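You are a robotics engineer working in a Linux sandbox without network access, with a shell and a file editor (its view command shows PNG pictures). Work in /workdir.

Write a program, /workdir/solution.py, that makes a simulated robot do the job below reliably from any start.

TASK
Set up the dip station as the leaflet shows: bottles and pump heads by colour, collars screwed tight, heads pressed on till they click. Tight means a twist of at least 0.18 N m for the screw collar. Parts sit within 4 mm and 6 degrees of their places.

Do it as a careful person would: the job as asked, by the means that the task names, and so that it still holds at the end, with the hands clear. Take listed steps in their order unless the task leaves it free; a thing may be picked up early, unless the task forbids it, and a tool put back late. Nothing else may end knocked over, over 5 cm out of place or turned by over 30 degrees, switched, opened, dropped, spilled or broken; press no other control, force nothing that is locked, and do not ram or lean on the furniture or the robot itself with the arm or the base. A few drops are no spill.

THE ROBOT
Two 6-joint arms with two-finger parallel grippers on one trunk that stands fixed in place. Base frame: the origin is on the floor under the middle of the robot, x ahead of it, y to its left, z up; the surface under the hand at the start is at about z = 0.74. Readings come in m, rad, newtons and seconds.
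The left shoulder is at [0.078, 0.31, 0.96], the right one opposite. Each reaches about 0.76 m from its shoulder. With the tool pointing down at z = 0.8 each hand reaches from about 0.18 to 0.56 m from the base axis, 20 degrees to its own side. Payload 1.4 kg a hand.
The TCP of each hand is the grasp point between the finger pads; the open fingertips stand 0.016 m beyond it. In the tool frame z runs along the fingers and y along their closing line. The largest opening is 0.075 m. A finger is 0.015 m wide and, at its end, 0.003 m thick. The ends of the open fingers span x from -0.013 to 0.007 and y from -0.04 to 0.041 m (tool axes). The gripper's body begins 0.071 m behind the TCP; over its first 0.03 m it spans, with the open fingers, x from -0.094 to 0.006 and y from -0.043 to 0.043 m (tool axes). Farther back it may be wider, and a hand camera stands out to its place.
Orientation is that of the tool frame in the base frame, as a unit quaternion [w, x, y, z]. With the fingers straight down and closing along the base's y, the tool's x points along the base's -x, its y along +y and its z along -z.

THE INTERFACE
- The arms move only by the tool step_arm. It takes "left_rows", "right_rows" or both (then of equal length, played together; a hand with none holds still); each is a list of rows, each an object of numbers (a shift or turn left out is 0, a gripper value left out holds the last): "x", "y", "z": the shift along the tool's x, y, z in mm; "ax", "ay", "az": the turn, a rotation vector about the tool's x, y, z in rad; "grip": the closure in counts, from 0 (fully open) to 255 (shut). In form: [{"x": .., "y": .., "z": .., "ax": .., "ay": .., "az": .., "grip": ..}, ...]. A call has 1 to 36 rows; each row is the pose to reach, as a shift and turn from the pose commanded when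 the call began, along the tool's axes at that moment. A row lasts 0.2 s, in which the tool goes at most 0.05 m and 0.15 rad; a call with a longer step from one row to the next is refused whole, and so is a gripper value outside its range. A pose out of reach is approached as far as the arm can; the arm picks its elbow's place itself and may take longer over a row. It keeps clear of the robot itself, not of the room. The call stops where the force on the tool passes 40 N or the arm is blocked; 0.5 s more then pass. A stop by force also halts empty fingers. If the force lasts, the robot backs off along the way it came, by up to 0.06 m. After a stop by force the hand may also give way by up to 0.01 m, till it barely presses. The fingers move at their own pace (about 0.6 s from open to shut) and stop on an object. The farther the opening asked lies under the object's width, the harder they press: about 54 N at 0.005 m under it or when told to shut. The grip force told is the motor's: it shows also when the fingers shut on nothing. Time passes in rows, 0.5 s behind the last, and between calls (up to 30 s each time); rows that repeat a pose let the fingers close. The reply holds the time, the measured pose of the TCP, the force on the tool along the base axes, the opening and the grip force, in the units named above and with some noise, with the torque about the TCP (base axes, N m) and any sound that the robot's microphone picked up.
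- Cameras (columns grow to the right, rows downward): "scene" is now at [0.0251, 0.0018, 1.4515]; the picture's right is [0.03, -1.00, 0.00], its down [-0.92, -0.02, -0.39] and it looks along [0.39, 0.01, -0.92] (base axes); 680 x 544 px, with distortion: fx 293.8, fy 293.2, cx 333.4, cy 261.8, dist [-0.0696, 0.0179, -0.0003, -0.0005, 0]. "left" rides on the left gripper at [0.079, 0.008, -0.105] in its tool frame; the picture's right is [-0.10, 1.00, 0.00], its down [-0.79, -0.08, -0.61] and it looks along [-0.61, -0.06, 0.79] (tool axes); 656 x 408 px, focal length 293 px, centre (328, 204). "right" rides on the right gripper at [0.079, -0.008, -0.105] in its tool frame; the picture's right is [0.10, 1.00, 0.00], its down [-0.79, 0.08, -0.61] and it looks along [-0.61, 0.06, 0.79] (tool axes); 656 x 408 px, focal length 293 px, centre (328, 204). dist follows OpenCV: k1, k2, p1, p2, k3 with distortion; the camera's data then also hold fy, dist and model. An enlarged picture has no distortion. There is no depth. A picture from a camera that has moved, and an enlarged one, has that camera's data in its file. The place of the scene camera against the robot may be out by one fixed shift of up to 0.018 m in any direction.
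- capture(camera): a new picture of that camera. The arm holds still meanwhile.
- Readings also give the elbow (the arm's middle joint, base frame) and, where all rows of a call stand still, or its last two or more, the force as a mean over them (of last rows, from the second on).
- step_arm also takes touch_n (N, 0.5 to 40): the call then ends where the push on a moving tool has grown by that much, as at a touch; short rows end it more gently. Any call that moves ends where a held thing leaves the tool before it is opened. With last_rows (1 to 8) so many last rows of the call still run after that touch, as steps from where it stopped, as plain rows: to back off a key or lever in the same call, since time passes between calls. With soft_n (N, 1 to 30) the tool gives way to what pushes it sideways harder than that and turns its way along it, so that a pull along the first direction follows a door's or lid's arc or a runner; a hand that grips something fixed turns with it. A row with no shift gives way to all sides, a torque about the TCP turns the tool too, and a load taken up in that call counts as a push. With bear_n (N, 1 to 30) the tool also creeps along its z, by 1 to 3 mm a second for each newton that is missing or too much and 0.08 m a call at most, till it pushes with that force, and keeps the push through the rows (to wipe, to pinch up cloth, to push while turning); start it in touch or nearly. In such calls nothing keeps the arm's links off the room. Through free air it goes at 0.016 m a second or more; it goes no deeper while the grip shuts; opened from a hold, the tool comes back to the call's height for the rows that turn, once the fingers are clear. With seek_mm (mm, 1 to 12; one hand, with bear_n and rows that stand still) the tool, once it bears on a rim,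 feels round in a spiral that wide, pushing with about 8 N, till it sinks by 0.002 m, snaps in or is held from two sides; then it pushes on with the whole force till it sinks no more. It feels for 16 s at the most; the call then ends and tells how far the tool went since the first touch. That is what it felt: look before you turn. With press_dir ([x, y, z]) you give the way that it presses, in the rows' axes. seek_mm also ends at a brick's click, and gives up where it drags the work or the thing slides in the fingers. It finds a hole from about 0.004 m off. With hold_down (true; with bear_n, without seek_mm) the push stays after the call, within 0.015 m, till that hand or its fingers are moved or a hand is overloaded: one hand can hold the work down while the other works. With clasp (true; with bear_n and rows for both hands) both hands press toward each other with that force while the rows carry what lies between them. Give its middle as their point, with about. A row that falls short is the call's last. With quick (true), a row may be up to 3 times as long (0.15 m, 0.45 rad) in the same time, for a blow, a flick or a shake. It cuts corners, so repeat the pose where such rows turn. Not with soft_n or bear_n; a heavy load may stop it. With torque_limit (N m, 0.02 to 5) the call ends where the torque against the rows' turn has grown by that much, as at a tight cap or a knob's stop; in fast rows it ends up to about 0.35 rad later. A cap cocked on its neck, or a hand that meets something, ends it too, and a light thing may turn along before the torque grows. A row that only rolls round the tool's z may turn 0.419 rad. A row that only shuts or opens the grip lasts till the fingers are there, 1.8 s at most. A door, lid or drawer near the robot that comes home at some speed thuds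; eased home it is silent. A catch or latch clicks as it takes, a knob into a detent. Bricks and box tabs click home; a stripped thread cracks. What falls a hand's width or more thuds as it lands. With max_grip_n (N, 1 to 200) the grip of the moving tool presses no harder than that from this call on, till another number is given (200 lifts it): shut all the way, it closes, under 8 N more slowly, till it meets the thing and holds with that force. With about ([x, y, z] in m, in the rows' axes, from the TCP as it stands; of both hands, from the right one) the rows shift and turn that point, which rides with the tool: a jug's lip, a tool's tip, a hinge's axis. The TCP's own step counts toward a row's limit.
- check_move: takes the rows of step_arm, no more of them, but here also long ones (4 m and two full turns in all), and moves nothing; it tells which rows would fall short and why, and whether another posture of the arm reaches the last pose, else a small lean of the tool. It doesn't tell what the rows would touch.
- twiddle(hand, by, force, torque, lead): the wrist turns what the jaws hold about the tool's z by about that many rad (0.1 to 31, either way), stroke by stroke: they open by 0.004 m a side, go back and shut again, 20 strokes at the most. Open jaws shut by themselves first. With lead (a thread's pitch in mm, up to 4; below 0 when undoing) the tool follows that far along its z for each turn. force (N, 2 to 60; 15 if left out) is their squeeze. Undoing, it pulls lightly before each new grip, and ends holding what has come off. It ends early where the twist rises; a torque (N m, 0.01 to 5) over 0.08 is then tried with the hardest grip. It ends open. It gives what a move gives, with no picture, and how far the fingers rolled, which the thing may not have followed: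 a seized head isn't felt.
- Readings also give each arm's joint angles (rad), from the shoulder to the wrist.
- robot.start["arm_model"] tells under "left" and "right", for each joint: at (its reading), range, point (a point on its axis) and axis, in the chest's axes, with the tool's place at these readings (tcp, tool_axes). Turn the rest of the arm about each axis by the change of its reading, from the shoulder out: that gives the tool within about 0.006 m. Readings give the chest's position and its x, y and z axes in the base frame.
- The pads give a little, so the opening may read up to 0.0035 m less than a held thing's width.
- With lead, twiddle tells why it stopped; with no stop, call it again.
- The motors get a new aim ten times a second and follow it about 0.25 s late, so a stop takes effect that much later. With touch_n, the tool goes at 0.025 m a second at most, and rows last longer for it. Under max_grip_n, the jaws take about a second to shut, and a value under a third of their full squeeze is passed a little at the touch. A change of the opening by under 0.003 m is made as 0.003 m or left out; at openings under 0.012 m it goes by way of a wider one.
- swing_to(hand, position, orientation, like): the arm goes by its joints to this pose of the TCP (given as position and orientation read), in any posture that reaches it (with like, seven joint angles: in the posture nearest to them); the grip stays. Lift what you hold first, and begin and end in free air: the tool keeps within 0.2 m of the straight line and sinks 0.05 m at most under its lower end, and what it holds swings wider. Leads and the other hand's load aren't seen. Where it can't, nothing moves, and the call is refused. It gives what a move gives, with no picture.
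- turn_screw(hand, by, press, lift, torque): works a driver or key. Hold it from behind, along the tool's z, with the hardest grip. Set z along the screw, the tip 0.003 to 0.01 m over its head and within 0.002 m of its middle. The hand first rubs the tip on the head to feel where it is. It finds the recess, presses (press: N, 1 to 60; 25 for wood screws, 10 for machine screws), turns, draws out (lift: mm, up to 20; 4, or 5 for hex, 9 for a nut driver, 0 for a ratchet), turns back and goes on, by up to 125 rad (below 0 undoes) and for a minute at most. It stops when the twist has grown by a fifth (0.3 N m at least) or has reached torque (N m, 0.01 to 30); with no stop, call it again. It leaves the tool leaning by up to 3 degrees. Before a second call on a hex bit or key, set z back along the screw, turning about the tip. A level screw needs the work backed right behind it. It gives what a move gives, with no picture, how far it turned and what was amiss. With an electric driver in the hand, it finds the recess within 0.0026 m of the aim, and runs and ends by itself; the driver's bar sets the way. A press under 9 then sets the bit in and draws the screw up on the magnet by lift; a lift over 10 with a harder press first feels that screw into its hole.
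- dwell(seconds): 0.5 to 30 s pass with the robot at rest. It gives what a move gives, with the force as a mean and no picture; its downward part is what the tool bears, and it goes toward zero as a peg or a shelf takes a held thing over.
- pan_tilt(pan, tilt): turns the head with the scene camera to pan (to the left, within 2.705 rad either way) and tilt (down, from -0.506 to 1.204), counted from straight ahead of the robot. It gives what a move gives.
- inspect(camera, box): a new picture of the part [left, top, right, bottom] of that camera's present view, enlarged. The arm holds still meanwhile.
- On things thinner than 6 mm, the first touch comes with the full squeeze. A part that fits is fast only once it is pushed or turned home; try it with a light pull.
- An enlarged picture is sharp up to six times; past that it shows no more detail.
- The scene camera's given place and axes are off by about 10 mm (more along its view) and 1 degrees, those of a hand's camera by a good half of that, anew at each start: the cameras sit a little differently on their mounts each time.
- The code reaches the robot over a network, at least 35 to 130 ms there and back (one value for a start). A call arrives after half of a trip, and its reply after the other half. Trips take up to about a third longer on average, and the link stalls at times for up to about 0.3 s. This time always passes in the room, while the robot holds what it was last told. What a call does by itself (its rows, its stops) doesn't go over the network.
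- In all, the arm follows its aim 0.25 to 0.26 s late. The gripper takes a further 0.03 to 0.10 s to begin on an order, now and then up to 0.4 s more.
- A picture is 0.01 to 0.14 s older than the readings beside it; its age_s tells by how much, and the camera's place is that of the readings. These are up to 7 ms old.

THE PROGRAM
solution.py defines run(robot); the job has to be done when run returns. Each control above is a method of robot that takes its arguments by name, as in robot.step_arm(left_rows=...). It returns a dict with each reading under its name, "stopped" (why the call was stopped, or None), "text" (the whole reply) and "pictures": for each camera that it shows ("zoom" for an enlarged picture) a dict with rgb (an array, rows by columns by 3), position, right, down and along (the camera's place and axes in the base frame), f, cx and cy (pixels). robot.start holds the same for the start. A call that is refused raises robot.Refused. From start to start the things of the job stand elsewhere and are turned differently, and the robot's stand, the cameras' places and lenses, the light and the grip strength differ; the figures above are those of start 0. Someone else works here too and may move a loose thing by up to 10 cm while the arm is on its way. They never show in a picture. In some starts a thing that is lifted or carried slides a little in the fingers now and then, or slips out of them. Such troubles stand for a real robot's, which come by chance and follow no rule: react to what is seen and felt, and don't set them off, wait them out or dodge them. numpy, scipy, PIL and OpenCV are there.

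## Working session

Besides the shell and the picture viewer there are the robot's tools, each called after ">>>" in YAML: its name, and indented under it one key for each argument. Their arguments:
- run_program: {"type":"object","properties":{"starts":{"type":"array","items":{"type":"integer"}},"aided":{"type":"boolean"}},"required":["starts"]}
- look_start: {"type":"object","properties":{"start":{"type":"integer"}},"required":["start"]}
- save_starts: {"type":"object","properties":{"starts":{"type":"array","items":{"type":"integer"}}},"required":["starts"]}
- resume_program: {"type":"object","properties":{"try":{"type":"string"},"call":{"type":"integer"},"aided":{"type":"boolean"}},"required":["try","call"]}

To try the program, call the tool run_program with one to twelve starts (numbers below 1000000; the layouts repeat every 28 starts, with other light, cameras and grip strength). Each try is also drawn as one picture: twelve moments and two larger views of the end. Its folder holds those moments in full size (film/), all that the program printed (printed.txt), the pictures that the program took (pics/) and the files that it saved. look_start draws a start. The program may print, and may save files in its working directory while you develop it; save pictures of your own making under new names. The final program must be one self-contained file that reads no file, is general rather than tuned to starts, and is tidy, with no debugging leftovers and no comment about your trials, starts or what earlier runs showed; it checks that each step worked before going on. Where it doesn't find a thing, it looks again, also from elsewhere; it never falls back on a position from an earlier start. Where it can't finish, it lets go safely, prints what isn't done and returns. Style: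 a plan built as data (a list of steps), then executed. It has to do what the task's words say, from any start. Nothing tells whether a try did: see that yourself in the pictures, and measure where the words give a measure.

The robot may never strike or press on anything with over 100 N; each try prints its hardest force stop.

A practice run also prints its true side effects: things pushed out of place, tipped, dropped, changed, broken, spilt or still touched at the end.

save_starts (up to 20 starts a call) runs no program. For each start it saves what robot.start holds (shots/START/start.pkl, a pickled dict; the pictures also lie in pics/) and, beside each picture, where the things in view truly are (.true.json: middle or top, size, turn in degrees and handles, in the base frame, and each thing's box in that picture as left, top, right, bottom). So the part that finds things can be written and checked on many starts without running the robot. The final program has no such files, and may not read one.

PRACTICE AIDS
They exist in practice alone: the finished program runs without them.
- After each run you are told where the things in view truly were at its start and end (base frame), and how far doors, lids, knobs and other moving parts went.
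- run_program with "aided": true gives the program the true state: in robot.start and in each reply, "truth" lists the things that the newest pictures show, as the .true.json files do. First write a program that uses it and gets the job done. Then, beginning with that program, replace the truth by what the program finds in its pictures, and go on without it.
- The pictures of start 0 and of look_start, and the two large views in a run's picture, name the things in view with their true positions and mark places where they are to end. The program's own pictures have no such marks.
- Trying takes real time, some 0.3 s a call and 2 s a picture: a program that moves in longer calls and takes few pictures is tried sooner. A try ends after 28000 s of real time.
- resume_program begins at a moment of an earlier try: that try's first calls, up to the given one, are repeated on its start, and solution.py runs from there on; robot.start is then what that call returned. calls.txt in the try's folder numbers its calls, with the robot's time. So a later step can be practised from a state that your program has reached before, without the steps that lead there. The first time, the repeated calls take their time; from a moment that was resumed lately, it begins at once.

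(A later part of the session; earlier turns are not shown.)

```bash
cd /workdir; cat src/e_arm.py
```

```text
# ---------------------------------------------------------------- arms

JOINTS = [0, 1, 3, 4, 5, 6]
FRICTION = np.array([1.2, 5.5, 1.5, 11, 10, 7.5]) * 1e-3
BACKLASH = np.array([2.7, 1.6, 1, 1, 2.5, 1]) * 1e-3
COMPLIANCE = np.array([5, 5, 4, 85, 85, 85]) * 1e-3
FULL_OPENING = 75 * MM
LOST, SEEN, SURE = range(3)


class Trouble(Exception):
    """A step didn't work; it may be tried again."""


class Linkage:
    """An arm as the robot describes it: a turning base, three parallel joints, a wrist swing and a roll."""

    def __init__(self, model, chest):
        points = apply(chest, np.array(model['point'])[JOINTS])
        axes = unit(np.array(model['axis'])[JOINTS]) @ chest[:3, :3].T
        tool = chest @ pose(model['tcp'], Rotation.from_matrix(np.array(model['tool_axes']).T).as_matrix())
        wrist = points[4] + axes[4] * ((points[5] - points[4]) @ axes[4])
        self.base = np.r_[points[0, :2], points[1, 2]]
        self.lengths = norm(np.diff([self.base, *points[1:4], wrist], axis=0))
        self.wrist = apply(inverse(tool), wrist)
        start = self.angles(tool[None])[0]
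        senses = np.sign(np.sum(axes * [difference(p, tool)[3:] for p in self.reach(start + 0.1 * np.eye(6))[0]], 1))
        self.limits = np.sort(start + senses * (np.array(model['range']).T - model['at'])[:, JOINTS], 0)

    def reach(self, angles):
        """Tool poses for rows of joint angles, and the places of shoulder, elbow, wrist pitch and wrist."""
        slopes = np.c_[np.full(len(angles), np.pi / 2), np.cumsum(angles[:, 1:4], 1)]
        out = np.c_[np.cos(angles[:, 0]), np.sin(angles[:, 0]), np.zeros(len(angles))]
        links = np.sin(slopes)[..., None] * out[:, None] + np.cos(slopes)[..., None] * UP
        joints = self.base + np.cumsum(links * self.lengths[:, None], 1)
        poses = np.tile(np.eye(4), (len(angles), 1, 1))
        poses[:, :3, :3] = Rotation.from_euler('ZYX', np.c_[angles[:, 0], slopes[:, 3], angles[:, 4]]).as_matrix() @ \
            turn(angles[:, 5:] * UP)
        poses[:, :3, 3] = joints[:, 3] - poses[:, :3, :3] @ self.wrist
        return poses, joints

    def angles(self, poses):
        """Joint angles for tool poses; the elbow is straight for those out of reach."""
        inset, upper, lower, last = self.lengths
        wrist = poses[:, :3, 3] + poses[:, :3, :3] @ self.wrist - self.base
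        heading = np.arctan2(wrist[:, 1], wrist[:, 0])
        axes = turn(-heading[:, None] * UP) @ poses[:, :3, :3]
        slope = np.arctan2(axes[:, 0, 2], axes[:, 2, 2]) % (2 * np.pi)
        out, up = norm(wrist[:, :2]) - inset - last * np.sin(slope), wrist[:, 2] - last * np.cos(slope)
        bend = np.arccos(np.clip((out ** 2 + up ** 2 - upper ** 2 - lower ** 2) / (2 * upper * lower), -1, 1))
        shoulder = np.arctan2(out, up) - np.arctan2(lower * np.sin(bend), upper + lower * np.cos(bend))
        return np.c_[heading, shoulder, bend, slope - shoulder - bend, -np.arcsin(np.clip(axes[:, 1, 2], -1, 1)),
                     np.arctan2(axes[:, 1, 0], axes[:, 1, 1])]

    def room(self, angles):
        """How far each posture is from a joint's limit or a straight elbow, in rad."""
        limit = np.minimum(angles - self.limits[0], self.limits[1] - angles).min(1)
        return np.minimum(limit, np.minimum((angles[:, 2] - 0.2) / 2, 1.3 - np.abs(angles[:, 4])))

    def sag(self, angles, calibration):
        """What the joints truly stand beyond their readings: an offset, and a give under the arm's weight."""
        poses, joints = self.reach(angles)
        out = poses[:, None, :3, 3] - joints
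        side = np.c_[-np.sin(angles[:, 0]), np.cos(angles[:, 0]), np.zeros(len(angles))]
        axes = np.stack([side, side, side, unit(np.cross(side, joints[:, 3] - joints[:, 2]))], 1)
        return calibration[:6] - np.pad(np.cross(axes, out)[..., 2] * calibration[6:10], ((0, 0), (1, 1)))

    def true_poses(self, angles, calibration):
        base, tool = self.misplacement(calibration)
        return base @ self.reach(angles + self.sag(angles, calibration))[0] @ tool

    def read_angles(self, poses, calibration):
        """The joint readings at which the tool truly stands at these poses."""
        base, tool = self.misplacement(calibration)
        angles = self.angles(inverse(base) @ poses @ inverse(tool))
        readings = angles - self.sag(angles - calibration[:6], calibration)
        readings[angles[:, 2] == 0, 2] = 0
        return readings

    def misplacement(self, calibration):
        return nudged(pose(self.base), calibration[10:16]) @ pose(-self.base), nudged(np.eye(4), calibration[16:])

    def sensitivity(self, angles, calibration):
        """How the true pose changes with each number of the calibration."""
        here = self.true_poses(angles[None], calibration)[0]
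        return np.array([difference(self.true_poses(angles[None], calibration + step)[0], here)
                         for step in np.eye(len(calibration)) * 1e-5]).T / 1e-5

    def calibration_spread(self):
        """Joint offsets, gives, and misplacements of base and tool; the base makes up for the offsets near the robot."""
        root = block_diag(np.diag([.7, 1, 1, 3.5, 2.5, 3]) * DEG, np.eye(4) * 0.025, spread((5, 5, 8), .5), spread(1, .25))
        home = self.angles(pose(self.base + [.26, 0, .05], tool_axes(0, 0))[None])[0]
        root[10:13, :10] = -self.sensitivity(home, np.zeros(len(root)))[:3, :10] @ root[:10, :10]
        return root


class Belief:
    """The joint covariance of all that is estimated, in named blocks."""

    def __init__(self):
        self.blocks, self.covariance = {}, np.zeros((0, 0))

    def loosen(self, key, root, keep=1.):
        """Scales what is known about a block by keep, and adds doubt."""
        if key not in self.blocks:
            self.blocks[key] = slice(len(self.covariance), len(self.covariance) + len(root))
            self.covariance = np.pad(self.covariance, (0, len(root)))
        block = self.blocks[key]
        self.covariance[block] *= keep
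        self.covariance[:, block] *= keep
        self.covariance[block, block] += root @ root.T

    def rows(self, parts):
        """A pose's change as a linear map of the whole state, from its map of each block."""
        out = np.zeros((6, len(self.covariance)))
        for key, part in parts.items():
            out[:, self.blocks[key]] = part
        return out


class Hand:
    """One arm: where its tool truly is, and how to move it there."""

    SLACK, JOLT = spread(1, 0.2), spread(0.6, 0.1)

    def __init__(self, robot, side, belief, hands):
        self.robot, self.side, self.belief, self.hands = robot, side, belief, hands
        start = robot.start
        self.sign = 1 if side == 'left' else -1
        self.linkage = Linkage(start['arm_model'][side], pose(start['chest position'], np.array(start['chest axes']).T))
        self.frame = Frame(side, PALM)
        self.fingers = [Frame('finger', finger_solids(s, s == self.sign), parent=self.frame) for s in (1, -1)]
        lens = start['pictures'][side]
        self.lens = np.array(lens['rgb'].shape[1::-1]), lens['f'], np.array([lens['cx'], lens['cy']])
        self.told_mount = inverse(self.told_pose(start)) @ camera_pose(lens)
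        self.camera = Frame('camera', local=self.told_mount, parent=self.frame)
        self.tint, self.held = np.zeros(3), None
        root = self.linkage.calibration_spread()
        self.calibration, self.slack, self.backlash = np.zeros(len(root)), np.zeros(6), np.zeros(6)
        belief.loosen(self, root)
        belief.loosen(self.frame, self.SLACK)
        self.angles = self.readings = self.aim = self.linkage.angles(self.told_pose(start)[None])[0]
        self.read(start)

    @property
    def pose(self):
        return self.frame.local

    def told_pose(self, reply):
        w, x, y, z = reply[self.side + '_orientation']
        return pose(reply[self.side + '_position'], Rotation.from_quat([x, y, z, w]).as_matrix())

    def locate(self, told, aims=()):
        """Takes in a reading of the tool's pose, reached by way of these joint aims."""
        readings, way = self.linkage.angles(told[None])[0], [self.readings]
        for aim in aims:
            way.append(np.clip(way[-1], aim - FRICTION, aim + FRICTION))
        way = [self.readings, *np.where(np.abs(way - way[-1]) < 0.008, readings, way)[1:], readings]
        for step in np.diff(way, axis=0):
            self.backlash = np.clip(self.backlash - step, -BACKLASH, BACKLASH)
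        moved = np.abs(way - self.readings).max()
        keep = np.exp(-moved / 0.25)
        self.belief.loosen(self.frame, self.SLACK * np.sqrt(1 - keep ** 2) + self.JOLT * min(moved / 0.006, 1) * keep, keep)
        self.readings, self.angles, self.slack = readings, readings + self.backlash, self.slack * keep
        self.frame.local = nudged(self.linkage.true_poses(self.angles[None], self.calibration)[0], self.slack)

    def read(self, reply, aims=()):
        self.locate(self.told_pose(reply), aims)
        self.opening = reply[self.side + '_opening']
        self.force = np.array(reply.get(self.side + '_mean force', reply[self.side + '_force']), float)
        self.torque = np.array(reply[self.side + '_torque'], float)
        for finger, side in zip(self.fingers, (1, -1)):
            finger.local = pose([0, side * self.opening / 2, 0])

    def dependence(self):
        return {self: self.linkage.sensitivity(self.angles, self.calibration), self.frame: np.eye(6)}

    def correct(self, change):
        """Takes in a change of what is believed; what the calibration doesn't explain of it counts as slack."""
        self.frame.local = nudged(self.pose, self.belief.rows(self.dependence()) @ change)
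        self.calibration = self.calibration + change[self.belief.blocks[self]]
        self.slack = difference(self.pose, self.linkage.true_poses(self.angles[None], self.calibration)[0])

    def call(self, name, aims=(), **arguments):
        try:
            reply = getattr(self.robot, name)(**arguments)
        except self.robot.Refused as refusal:
            raise Trouble(f'the robot refused a call: {refusal}') from None
        for hand in self.hands:
            if hand.side + '_orientation' in reply:
                hand.read(reply, aims if hand is self and not reply['stopped'] else ())
        return reply

    def picture(self, zoom=None):
        """A new picture; round a point to zoom on, it is enlarged till a pixel there is under half a millimetre."""
        if zoom is None:
            data = self.call('capture', camera=self.side)['pictures'][self.side]
        else:
            (size, focal, centre), point = self.lens, apply(inverse(self.camera.world), zoom)
            half = size / 2 * np.clip(0.45 * MM * focal / point[2], 0.2, 1)
            middle = np.clip(point[:2] / point[2] * focal + centre, half, size - half)
            data = self.call('inspect', camera=self.side, box=[int(v) for v in (*middle - half, *middle + half)])['pictures']['zoom']
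        self.locate(camera_pose(data) @ inverse(self.told_mount))
        fingers = [Frame('finger', f.solids, f.local, self.frame) for f in self.fingers]
        return Picture(data, self.camera, [self.frame] + fingers, self.tint)

    def postures(self, poses):
        return self.linkage.read_angles(np.asarray(poses), self.calibration)

    def follow(self, path, opening=None, rest=1, **options):
        """Plays true tool poses, leading each joint by its friction and backlash. What load or push there is stays."""
        band = FRICTION + BACKLASH
        lead = np.clip((self.aim - self.angles) / band, -1, 1)
        self.aim, aims, last = self.angles + lead * band, [], self.angles
        for angles in self.postures([nudged(p, -self.slack) for p in path]):
            lead, last = np.clip(lead + (angles - last) / 0.003, -1, 1), angles
            aims.append(angles + lead * band)
        return self.play(aims + aims[-1:] * rest, opening, **options)

    def play(self, aims, opening=None, **options):
        """Plays joint aims as rows, split where they are too long, until a call is stopped."""
        ends = [self.aim, *aims]
        poses = self.linkage.reach(np.array(ends))[0]
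        counts = [int(norm(difference(a, b).reshape(2, 3) / [[0.045], [0.135]]).max()) + 1 for a, b in zip(poses, poses[1:])]
        aims = [aim for a, b, count in zip(ends, aims, counts) for aim in np.linspace(a, b, count + 1)[1:]]
        for first in range(0, len(aims), 36):
            start, *poses = self.linkage.reach(np.array([self.aim, *aims[first:first + 36]]))[0]
            steps = [difference(inverse(start) @ p, np.eye(4)) * [1e3, 1e3, 1e3, 1, 1, 1] for p in poses]
            rows = [dict(zip(('x', 'y', 'z', 'ax', 'ay', 'az'), map(float, step))) for step in steps]
            if opening is not None:
                rows[0]['grip'] = int(np.clip(255 * (1 - opening / FULL_OPENING), 0, 255))
            if 'bear_n' in options:
                options['press_dir'] = [float(v) for v in -start[2, :3]]
            reply = self.call('step_arm', aims[first:first + 36], **{self.side + '_rows': rows}, **options)
            self.aim = self.readings if reply['stopped'] or 'bear_n' in options else aims[first + len(rows) - 1]
            if reply['stopped']:
                break
        if self.held and self.opening < 3 * MM:
            thing, self.held = self.held, None
            thing.hand_to(None)
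            thing.trust = LOST
            raise Trouble(f'the {thing.name} slipped out of the fingers')
        return reply

    def still(self, rows=1, opening=None, **options):
        return self.play([self.aim] * rows, opening, **options)

    def press(self, force, rows):
        """Adds to the downward push, leading each soft joint by what it gives, so that the tool keeps its pose."""
        here, *moved = self.linkage.reach(np.vstack([self.angles, self.angles + 1e-4 * np.eye(6)]))[0][:, 2, 3]
        give = force * COMPLIANCE * (here - np.array(moved)) / 1e-4
        return self.play([self.aim + give * min(row / rows, 1) for row in range(1, rows + 3)])

    def move(self, goal, step=0.02, **options):
        return self.follow(between(self.pose, goal, step), **options)

    def settle(self, goal, tolerance=0.8 * MM, tries=5):
        """Brings the tool, or the foot of what it holds, onto a goal close by. Returns the miss that is left."""
        point = self.held.local if self.held else np.eye(4)
        for attempt in range(tries + 1):
            miss = difference(goal @ point, self.pose @ point)
            if attempt == tries or norm(miss * [1, 1, .35, .04, .04, .06]) < tolerance:
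                return miss
            self.move(nudged(goal @ point, -0.2 * min(attempt, 1) * miss) @ inverse(point), rest=2)


def camera_pose(data):
    return pose(data['position'], Rotation.from_matrix(np.array([data['right'], data['down'], data['along']]).T).as_matrix())


def between(a, b, step, long_way=False):
    """Poses on the straight way from a to b, b included; the turn about the upright is made apart from the rest."""
    spin = yaw_of(b[:3, :3] @ a[:3, :3].T)
    lean = turn_vector(turn(-UP * spin) @ b[:3, :3] @ a[:3, :3].T)
    spin -= long_way * np.sign(spin) * 2 * np.pi
    count = int(max(norm(b[:3, 3] - a[:3, 3]), 0.3 * (abs(spin) + norm(lean))) / step) + 1
    shares = np.arange(1, count + 1)[:, None] / count
    poses = np.tile(np.eye(4), (count, 1, 1))
    poses[:, :3, 3] = a[:3, 3] + shares * (b[:3, 3] - a[:3, 3])
    poses[:, :3, :3] = turn(shares * spin * UP) @ turn(shares * lean) @ a[:3, :3]
    return poses
```

```bash
cd /workdir; cat src/h_job.py
```

```text
# ---------------------------------------------------------------- the job

VIEWS = ((0.30, 0.14, 0.29, -12, 20), (0.42, 0.20, 0.25, -35, 38), (0.33, 0.33, 0.28, 8, 18), (0.34, 0.25, 0.24, -45, 0))
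MORE_VIEWS = ((0.28, 0.22, 0.22, 0, -5), (0.42, 0.40, 0.25, -35, 10), (0.42, 0.10, 0.24, 30, 25), (0.36, 0.06, 0.25, -10, 10),
              (0.30, 0.42, 0.24, 10, 0), (0.48, 0.30, 0.27, 0, 35))
TRIES = 7

Step = namedtuple('Step', 'text action arguments')


class Job:
    def __init__(self, robot):
        self.scene = Scene(robot)
        self.planner = Planner(self.scene)
        self.hands, self.order = self.scene.hands, None

    # ------------------------------------------------------------ moving and looking

    def other(self, hand):
        return self.hands[hand is self.hands[0]]

    def travel(self, hand, goal, opening=None):
        reply = hand.follow(self.planner.route(hand, goal, 0.018 if hand.held else 0.03), opening)
        if reply['stopped']:
            raise Trouble(f"the {hand.side} hand was stopped on its way: {reply['stopped']}")

    def park(self, hand, point=None):
        """Takes a hand aside, from where it looks at a point if one is given."""
        goal = view_pose(hand, PARK) if point is None else watch_pose(hand, point)
        if norm(difference(hand.pose, goal) * [1, 1, 1, *[0 if point is None else .3] * 3]) > 0.03:
            self.travel(hand, goal, FULL_OPENING)
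            self.scene.look(hand)

    def look_from(self, hand, view):
        try:
            self.park(self.other(hand))
            self.travel(hand, view_pose(hand, view), FULL_OPENING)
        except Trouble as trouble:
            print(trouble)
        self.scene.take_stock(hand)

    def survey(self):
        """Looks over the table till every part has shown in two pictures and the pockets' labels are clear."""
        scene = self.scene
        for views in (VIEWS, MORE_VIEWS):
            for hand in self.hands:
                for view in views:
                    self.look_from(hand, view)
                    if views is MORE_VIEWS and scene.labels() and all(thing.trust == SURE for thing in scene.things):
                        break
            if scene.labels() and all(thing.trust == SURE for thing in scene.things):
                break
        if not scene.labels() or not all(thing.trust for thing in scene.things):
            raise Trouble('not found: ' + (', '.join(thing.name for thing in scene.things if not thing.trust) or 'the labels'))
        self.order, scene.disturbed = scene.labels(), True
        scene.station.solids = station_solids(self.order)

    def search(self, thing):
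        """Looks again, from the nearest views on, till nothing is lost and this thing's place is sure."""
        views = [(hand, view) for hand in self.hands for view in VIEWS + MORE_VIEWS]
        while views:
            wanted = [thing] * (thing.trust < SURE) + [other for other in self.scene.things if not other.trust]
            if not wanted:
                break
            distances = [norm(apply(view_pose(*view), UP * 0.27)[:2] - wanted[0].position[:2]) for view in views]
            self.look_from(*views.pop(np.argmin(distances)))
        if not thing.trust:
            raise Trouble(f"the {thing.name} can't be found")

    def watch(self, hand, thing, *beside):
        """Looks at a thing with the hand at work and, enlarged, with the other one."""
        pictures = self.scene.look(hand, thing) + self.scene.look(self.other(hand), thing, thing.points.mean(0))
        return self.scene.confirm(pictures, thing, thing.in_grip(5, 5) if thing.parent else thing.doubt(4, 4, 3, 4), *beside)

    # ------------------------------------------------------------ taking and putting down

    def grip(self, hand, thing, grasp):
        scene, width = self.scene, thing.kind.width
        self.travel(hand, backed_off(thing.world @ grasp), FULL_OPENING)
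        pictures, planned = scene.look(hand, focus=thing), thing.world
        if not scene.confirm(pictures, thing, thing.on_table(6, 6)):
            scene.find_again(pictures[0], thing)
        if thing.trust < SURE or norm(thing.position - planned[:3, 3]) > 15 * MM:
            raise Trouble(f"the {thing.name} isn't where it was")
        hand.move(backed_off(thing.world @ grasp, 24 * MM), 0.01, opening=width + 14 * MM)
        hand.settle(backed_off(thing.world @ grasp, 24 * MM), 1.5 * MM, 2)
        for force in (8, 10):
            if not hand.move(thing.world @ grasp, 0.005, touch_n=force)['stopped']:
                break
        if norm(hand.pose[:3, 3] - (thing.world @ grasp)[:3, 3]) > 9 * MM:
            thing.trust = SEEN
            raise Trouble(f'the fingers met something at the {thing.name}')
        scene.confirm(scene.look(hand, focus=thing), thing, thing.on_table(2, 2))
        hand.settle(thing.world @ grasp, 1.2 * MM, 3)
        hand.still(2, 0.)
        say('  gripped', hand.opening / MM, difference(hand.pose, thing.world @ grasp) / U, hand.force)
        if abs(hand.opening - width) > 5 * MM:
            thing.trust = SEEN
            raise Trouble(f'the fingers missed the {thing.name}')
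        scene.pick_up(hand, thing)

    def take(self, hand, thing, grasp):
        self.grip(hand, thing, grasp)
        pinch, gripped = UP * thing.kind.height, thing.local
        hand.move(raised(hand.pose, self.planner.way_out(thing)), 0.008)
        self.scene.look(self.other(hand), focus=thing)
        self.scene.confirm(self.scene.look(hand, focus=thing), thing, thing.in_grip(4, 5))
        if norm(apply(thing.local, pinch) - apply(gripped, pinch)) > min(4 * MM + thing.kind.height / 4, 12 * MM):
            raise Trouble(f'the {thing.name} slid in the fingers')

    def line_up(self, hand, goal, *beside):
        """Brings the held thing to a pose, which goal() gives by what is known, till the cameras agree."""
        thing, sightings = hand.held, 0
        for _ in range(4):
            seen = self.watch(hand, thing, *beside)
            miss, sightings = difference(thing.world, goal()), sightings + seen
            say('  line up', miss / U)
            if seen and norm(miss * [1, 1, .25, .04, .04, .06]) < 1.3 * MM:
                return
            hand.settle(goal() @ inverse(thing.local), 0.8 * MM, 6)
        if not sightings:
            raise Trouble(f"the {thing.name} doesn't show in the fingers as it was taken")

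    def lower(self, hand, rest, *forces, step=0.003):
        """Moves the held thing down onto a pose till it is pushed back; if that is short of it, again with the next force."""
        for force in forces:
            hand.move(raised(rest, -3 * MM) @ inverse(hand.held.local), step, touch_n=force)
            say('  lowered', difference(hand.held.world, rest) / U, hand.force)
            if hand.held.position[2] < rest[2, 3] + 1.5 * MM:
                break

    def let_go(self, hand, rest, doubt):
        """Opens and backs off. The thing is taken to come to rest as high and as level as the given pose."""
        thing, hand.held = hand.held, None
        spin = yaw_of(thing.world[:3, :3] @ rest[:3, :3].T)
        thing.local = pose(np.r_[thing.position[:2], rest[2, 3]], turn(UP * spin) @ rest[:3, :3])
        thing.parent, thing.trust = None, SEEN
        self.scene.place(thing, thing.local, thing.doubt(*doubt))
        hand.still(2, thing.kind.width + 7 * MM)
        hand.move(backed_off(hand.pose), 0.01)
        hand.still(1, FULL_OPENING)

    def put_down(self, hand, place):
        thing = hand.held
        self.watch(hand, thing)
        hand.settle(raised(place.pose, place.lift) @ inverse(thing.local), 2 * MM, 2)
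        self.lower(hand, place.pose, 3, 5)
        self.let_go(hand, place.pose, (1.5, 0.2, 0.1, 1.5))
        if not self.watch(hand, thing):
            thing.trust = LOST

    def relays(self, thing):
        """Places where a thing may be put down to be taken anew, in groups from the handiest on."""
        scene, known, groups = self.scene, self.scene.known(thing), []
        if thing in scene.pumps:
            holes = [raised(bottle.world, (NECK_TOP - FLANGE) * MM) for bottle in scene.bottles.values()] + scene.slots()
            groups.append([Place(hole, (FLANGE + 8) * MM) for hole in holes
                           if all(norm(hole[:3, 3] - pump.position) > 0.02 for pump in scene.pumps if pump in known)])
        lying = [side for side in thing.kind.sides if abs(side[2]) < 1 and tilt_of(thing.world) > 30 * DEG]
        for sides, x, pitch in (([-UP], 0.44, 0.06), ([-UP], 0.36, 0.06), (lying, 0.4, 0.12)):
            spots = [upright((x, y, TABLE), yaw * DEG) @ thing.resting(side) for y in np.arange(-0.24, 0.25, pitch)
                     for side in sides for yaw in range(0, 360 if sides is lying else thing.kind.period, 45)]
            if sides is lying or thing not in scene.pumps:
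                groups.append([Place(spot, 20 * MM) for spot in spots if gaps(known, apply(spot, thing.skin)).min() > 20 * MM])
        return groups

    def fetch(self, thing, goal):
        """Gets a thing into a hand over its goal, regrasping on the way as needed. Returns the hand and the final pose."""
        for _ in range(6):
            self.search(thing)
            hop, last = self.planner.hop(thing, goal, self.relays(thing))
            hand, thing.haunts = hop.hand, [p for p in (thing.world, hop.place.pose) if apply(p, thing.skin)[:, 2].min() > TABLE + 3 * MM]
            say('HOP', thing.name, hand.side, 'lean %.0f' % (tilt_of(hop.grasp @ np.diag([1, -1, -1, 1])) / DEG), last, hop.place.pose[:3, 3] / MM, 'tilt %.0f>%.0f' % (tilt_of(thing.world) / DEG, tilt_of(hop.place.pose) / DEG))
            self.park(self.other(hand), raised(hop.place.pose, hop.place.lift)[:3, 3])
            self.take(hand, thing, hop.grasp)
            self.travel(hand, raised(hop.place.pose, hop.place.lift) @ inverse(thing.local))
            self.scene.belief.loosen(thing, thing.in_grip(1, 1))
            if last:
                return hand, hop.place.pose
            self.put_down(hand, hop.place)
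        raise Trouble(f"the {thing.name} can't be brought to its place")

    def put_away(self, hand):
        """Gets rid of what a hand holds: lets go of it where it is fast, else puts it down on the nearest free place."""
        thing = hand.held
        if thing.seated:
            return self.let_go(hand, thing.world, (2, 2, 2, 3))
        self.watch(hand, thing)
        hand.move(raised(hand.pose, self.planner.way_out(thing) - 15 * MM), 0.008)
        places = sum(self.relays(thing), [])
        rest = max((thing.resting(side) for side in [-UP, *thing.kind.sides]), key=lambda rest: rest[2, :3] @ thing.world[2, :3])
        below = upright(np.r_[thing.points.mean(0)[:2], TABLE], yaw_of(thing.world[:3, :3] @ rest[:3, :3].T)) @ rest
        if gaps(self.scene.known(thing), apply(below, thing.skin)).min() > 8 * MM and (thing not in self.scene.pumps or not places):
            places.append(Place(below, 15 * MM))
        place = self.planner.nearest(hand, places)
        self.travel(hand, raised(place.pose, place.lift) @ inverse(thing.local))
        self.put_down(hand, place)

    def recover(self):
        """Empties both hands and takes them clear of the work."""
        for hand in sorted(self.hands, key=lambda hand: hand.pose[2, 3]):
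            for _ in range(3):
                try:
                    hand.still(2)
                    if hand.held:
                        self.put_away(hand)
                    elif hand.opening < FULL_OPENING - 5 * MM:
                        hand.still(2, hand.opening + 10 * MM)
                        hand.move(backed_off(hand.pose, 30 * MM), 0.01)
                        hand.still(1, FULL_OPENING)
                    break
                except Trouble as trouble:
                    print(trouble)
                    say('TROUBLE in recovery', trouble)

    # ------------------------------------------------------------ the steps

    def insert(self, thing, base, seat, depth):
        """Puts a thing into a seat of this depth, given in the axes of its base."""
        self.search(thing)
        if not thing.sits(base.world @ seat):
            hand, goal = self.fetch(thing, Place(base.world @ seat, depth + 18 * MM))
            seat = inverse(base.world) @ goal
            for _ in range(5):
                self.line_up(hand, lambda: raised(base.world @ seat, depth + 7 * MM), base)
                self.lower(hand, base.world @ seat, 5, 7)
                self.watch(hand, thing, base)
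                if thing.sits(base.world @ seat):
                    break
                say('  not in', difference(thing.world, base.world @ seat) / U)
                hand.move(raised(hand.pose, (base.world @ seat)[2, 3] + depth + 7 * MM - thing.position[2]), 0.005)
            else:
                raise Trouble(f"the {thing.name} doesn't go in")
            self.let_go(hand, base.world @ seat, (1.5, 1.5, 1.5, 1.5))
            seen = self.watch(hand, thing, base)
            say('SEATED', thing.name, difference(thing.world, base.world @ seat) / U)
            if not seen or not thing.sits(base.world @ seat):
                raise Trouble(f"the {thing.name} doesn't show in its seat")
        thing.seated = True

    def put_pan(self):
        self.insert(self.scene.pan, self.scene.station, pose(np.array([RECESS_X, 0, PLATE_TOP]) * MM), (RECESS_TOP - PLATE_TOP) * MM)

    def put_bottle(self, pocket):
        self.insert(self.scene.bottles[self.order[pocket]], self.scene.station,
                    pose(np.array([0, POCKET_Y[pocket], PLATE_TOP]) * MM), (POCKET_TOP - PLATE_TOP) * MM)

    def put_pump(self, pocket):
        pumps, bottle = self.scene.pumps, self.scene.bottles[self.order[pocket]]
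        for k, pump in enumerate(pumps):
            if pump.trust and pump.sits(raised(bottle.world, (NECK_TOP - FLANGE) * MM)):
                pumps[k], pumps[pocket] = pumps[pocket], pump
        self.insert(pumps[pocket], bottle, pose(UP * (NECK_TOP - FLANGE) * MM), FLANGE * MM)

    def parts(self, pocket):
        scene, colour = self.scene, self.order[pocket]
        return scene.bottles[colour], scene.pumps[pocket], scene.collars[pocket], scene.heads[colour]

    def hang_collar(self, pocket):
        """Threads a collar over its pump and leaves it on the bottle's neck."""
        bottle, pump, collar, _ = self.parts(pocket)
        over = lambda height, axes: pose(apply(pump.world, UP * height * MM), axes)
        hung = lambda: norm(collar.position - apply(bottle.world, UP * THREAD_START * MM)) < 7 * MM
        self.search(collar)
        if not hung():
            rise = pump.position[2] - bottle.position[2] + (STEM_TOP + 14 - THREAD_START) * MM
            hand, goal = self.fetch(collar, Place(raised(bottle.world, THREAD_START * MM), rise))
            for _ in range(4):
                self.line_up(hand, lambda: over(STEM_TOP + 5, goal[:3, :3]), pump, bottle)
                for height in (STEM_TOP - 9, BARREL_TOP - 9, THREAD_START - NECK_TOP + FLANGE):
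                    self.lower(hand, over(height, goal[:3, :3]), 3, 4)
                if hung():
                    break
                hand.move(over(STEM_TOP + 5, goal[:3, :3]) @ inverse(collar.local), 0.005)
            else:
                raise Trouble("a collar doesn't go over its pump")
            self.let_go(hand, goal, (2, 3, 1, 0))
            if not self.watch(hand, collar, pump, bottle) or not hung():
                raise Trouble("a collar doesn't show on its bottle")
        collar.seated = True
        say('HUNG', difference(collar.world, bottle.world) / U)

    def twist_home(self, hand, centre):
        """Turns what is gripped in small steps till it resists well, and takes the twist off again.
        Returns how far it went before it was firm, or None if it didn't get firm."""
        start, firm = hand.pose, []
        turned = lambda: -yaw_of(hand.pose @ inverse(start))
        for _ in range(20):
            stopped = hand.follow([swung(start, centre, -turned() - 0.04)], rest=2)['stopped']
            firm += [turned()] * bool(hand.torque[2] > FIRM_TWIST)
            if stopped or hand.torque[2] > TWIST or len(firm) > 5:
                break
        went = firm[0] if hand.torque[2] > FIRM_TWIST else None
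        say('    twist', np.array(firm) / DEG, np.round(hand.torque, 2).tolist(), hand.force)
        for _ in range(5):
            hand.follow([swung(start, centre, 0.007 - turned())], rest=2)
            if hand.torque[2] < 0.1:
                break
        return went

    def put_collar(self, pocket):
        """Runs a collar down in long strokes, then tightens it from a centred grip till a new grip finds it still tight."""
        scene, (bottle, pump, collar, _) = self.scene, self.parts(pocket)
        if not collar.seated:
            self.hang_collar(pocket)
        hand, lean, first, last = self.planner.arc(collar)
        last, width = max(last, first - 100 * DEG), collar.kind.width
        say('ARC', hand.side, lean / DEG, first / DEG, last / DEG)
        self.park(self.other(hand), collar.position)
        grasp = lambda heading: pose(collar.position) @ grasp_of(collar.kind, heading, lean)
        self.travel(hand, backed_off(grasp(first)), width + 14 * MM)
        self.watch(hand, collar, pump, bottle)
        hand.move(grasp(first), 0.006, touch_n=8)
        heading, down, twists = first, False, []
        for count in range(26):
            hand.follow([grasp(h) for h in np.linspace(heading, first, int(abs(first - heading) / 0.12) + 2)[1:]])
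            if down or count == 0:
                scene.confirm(scene.look(hand, collar), collar, collar.doubt(1, 2, 1, 0), pump, bottle)
            hand.settle(grasp(first), 0.9 * MM if down else 1.8 * MM, 4)
            hand.still(2, 0.)
            if abs(hand.opening - width) > 5 * MM:
                raise Trouble('the fingers missed a collar')
            start = hand.pose
            if down:
                twists.append(self.twist_home(hand, collar.position))
                down = twists[-1] is not None
                say('    before release', dev_collar(self, hand, collar))
            else:
                twists = []
                down = bool(hand.follow([swung(start, collar.position, -angle, -angle * LEAD)
                                         for angle in np.arange(0.08, first - last, 0.08)], torque_limit=0.3)['stopped'])
            stroke = -yaw_of(hand.pose @ inverse(start))
            heading, height = first - stroke, max(collar.position[2] - stroke * LEAD, bottle.position[2] + THREAD_END * MM)
            say('  stroke %.0f' % (stroke / DEG), np.round(hand.torque, 2).tolist(), hand.force, difference(collar.world, bottle.world)[:3] / MM)
            scene.place(collar, pose(np.r_[apply(bottle.world, UP * THREAD_END * MM)[:2], height]), collar.doubt(.5, .7, .5, 0))
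            hand.still(2, width + 10 * MM)
            if down: say('    after release', dev_collar(self, hand, collar))
            if down and len(twists) > 1 and twists[-1] < 5 * DEG:
                break
        else:
            raise Trouble("a collar doesn't get tight")
        hand.move(backed_off(hand.pose), 0.01, opening=width + 14 * MM)
        scene.belief.loosen(collar, collar.doubt(1, 2, 1, 0))
        seen = self.watch(hand, collar, pump, bottle)
        say('TIGHT', difference(collar.world, bottle.world) / U, dev_collar(self, hand, collar))
        if seen and not collar.sits(raised(bottle.world, THREAD_END * MM)):
            raise Trouble("a collar is stiff but isn't down on its bottle")

    def snap_on(self, hand):
        """Presses the held thing down ever harder till it clicks, and eases off again. Returns whether it clicked."""
        eased, resting = hand.aim, hand.force[2]
        for _ in range(9):
            reply = hand.press(4, 2)
            clicked = 'snap' in reply['text'] or 'click' in reply['text']
            say('  press', hand.force)
            if clicked or reply['stopped'] or max(hand.force[2] - resting, norm(hand.force) - 2) > 31:
                break
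        if not reply['stopped']:
            hand.play([*np.linspace(hand.aim, eased + 0.06 * (hand.aim - eased), 5)[1:]])
        self.scene.belief.loosen(hand.frame, 3 * hand.SLACK)
        return clicked

    def put_head(self, pocket):
        """Presses a head onto its pump's stem and turns its spout over the pan."""
        scene, (bottle, pump, _, head) = self.scene, self.parts(pocket)
        over = lambda height: pose(apply(pump.world, UP * (STEM_TOP + height) * MM), scene.station.world[:3, :3])
        if head.seated:
            self.search(head)
            hand, grasp, _ = self.planner.hop(head, Place(over(-SOCKET), 0), [])[0]
            self.park(self.other(hand), head.position)
            self.grip(hand, head, grasp)
            head.seated = True
        else:
            hand, _ = self.fetch(head, Place(over(-SOCKET), (SOCKET + 15) * MM))
        for _ in range(5):
            if head.seated:
                break
            self.line_up(hand, lambda: over(5), pump, bottle)
            for force in (3, 4, 6):
                self.lower(hand, over(-SOCKET), force, step=0.002)
                self.watch(hand, head, pump, bottle)
                miss = difference(head.world, over(0))
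                say('ON', miss / U)
                if miss[2] < -0.8 * MM or norm(miss[:2]) > 2 * MM:
                    break
            if miss[2] < -0.8 * MM and norm(miss[:2]) < 2.5 * MM:
                head.seated = self.snap_on(hand)
                self.watch(hand, head, pump, bottle)
                head.seated |= head.position[2] < over(1.5 - SOCKET)[2, 3]
            if not head.seated:
                hand.move(raised(hand.pose, over(5)[2, 3] - head.position[2]), 0.003)
        if not head.seated:
            raise Trouble(f"the {head.name} doesn't click on")
        askew = difference(head.world, over(0))[5]
        if abs(askew) > 2 * DEG:
            hand.move(swung(hand.pose, head.position, -askew), 0.005)
        self.let_go(hand, over(-SOCKET), (2, 2, 1.5, 3))
        seen = self.watch(hand, head, pump, bottle)
        say('HEAD', difference(head.world, over(0)) / U)
        if not seen or not head.sits(over(-SOCKET)):
            head.seated = not seen or head.position[2] < over(3 - SOCKET)[2, 3]
            raise Trouble(f"the {head.name} doesn't show straight on its pump")

    def finish(self):
        for hand in self.hands:
            self.park(hand)

    def plan(self):
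        """The stages in the leaflet's order. The steps of one stage may be done in any order."""
        each = lambda text, action, pockets: [Step(text.format(('left', 'middle', 'right')[k]), action, (k,)) for k in pockets]
        return [[Step(f'check the {hand.side} camera', self.scene.calibrate_camera, (hand,)) for hand in self.hands],
                [Step('find the parts', self.survey, ())],
                [Step('put the drip pan into its recess', self.put_pan, ())],
                each('put the {} bottle into its pocket', self.put_bottle, (1, 0, 2)),
                each('put a pump into the {} bottle', self.put_pump, (0, 1, 2)),
                each('screw a collar onto the {} bottle', self.put_collar, (0, 1, 2)),
                each('press the head onto the {} pump', self.put_head, (1, 0, 2)),
                [Step('take the hands clear', self.finish, ())]]

    def attempt(self, step):
        try:
            step.action(*step.arguments)
            return True
        except (Trouble, ValueError) as trouble:
            print(f'{step.text}: {trouble}')
            self.recover()
            return False

    def execute(self, plan):
        """Works through the stages; a step that fails comes up again after the others of its stage. Returns those not done."""
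        left = [step for stage in plan for step in stage]
        for stage in plan:
            for step in stage * TRIES:
                if step in left and self.attempt(step):
                    left.remove(step)
            if any(step in left for step in stage):
                self.attempt(plan[-1][-1])
                break
        return left


def run(robot):
    job = Job(robot)
    for step in job.execute(job.plan()):
        print('not done:', step.text)
```

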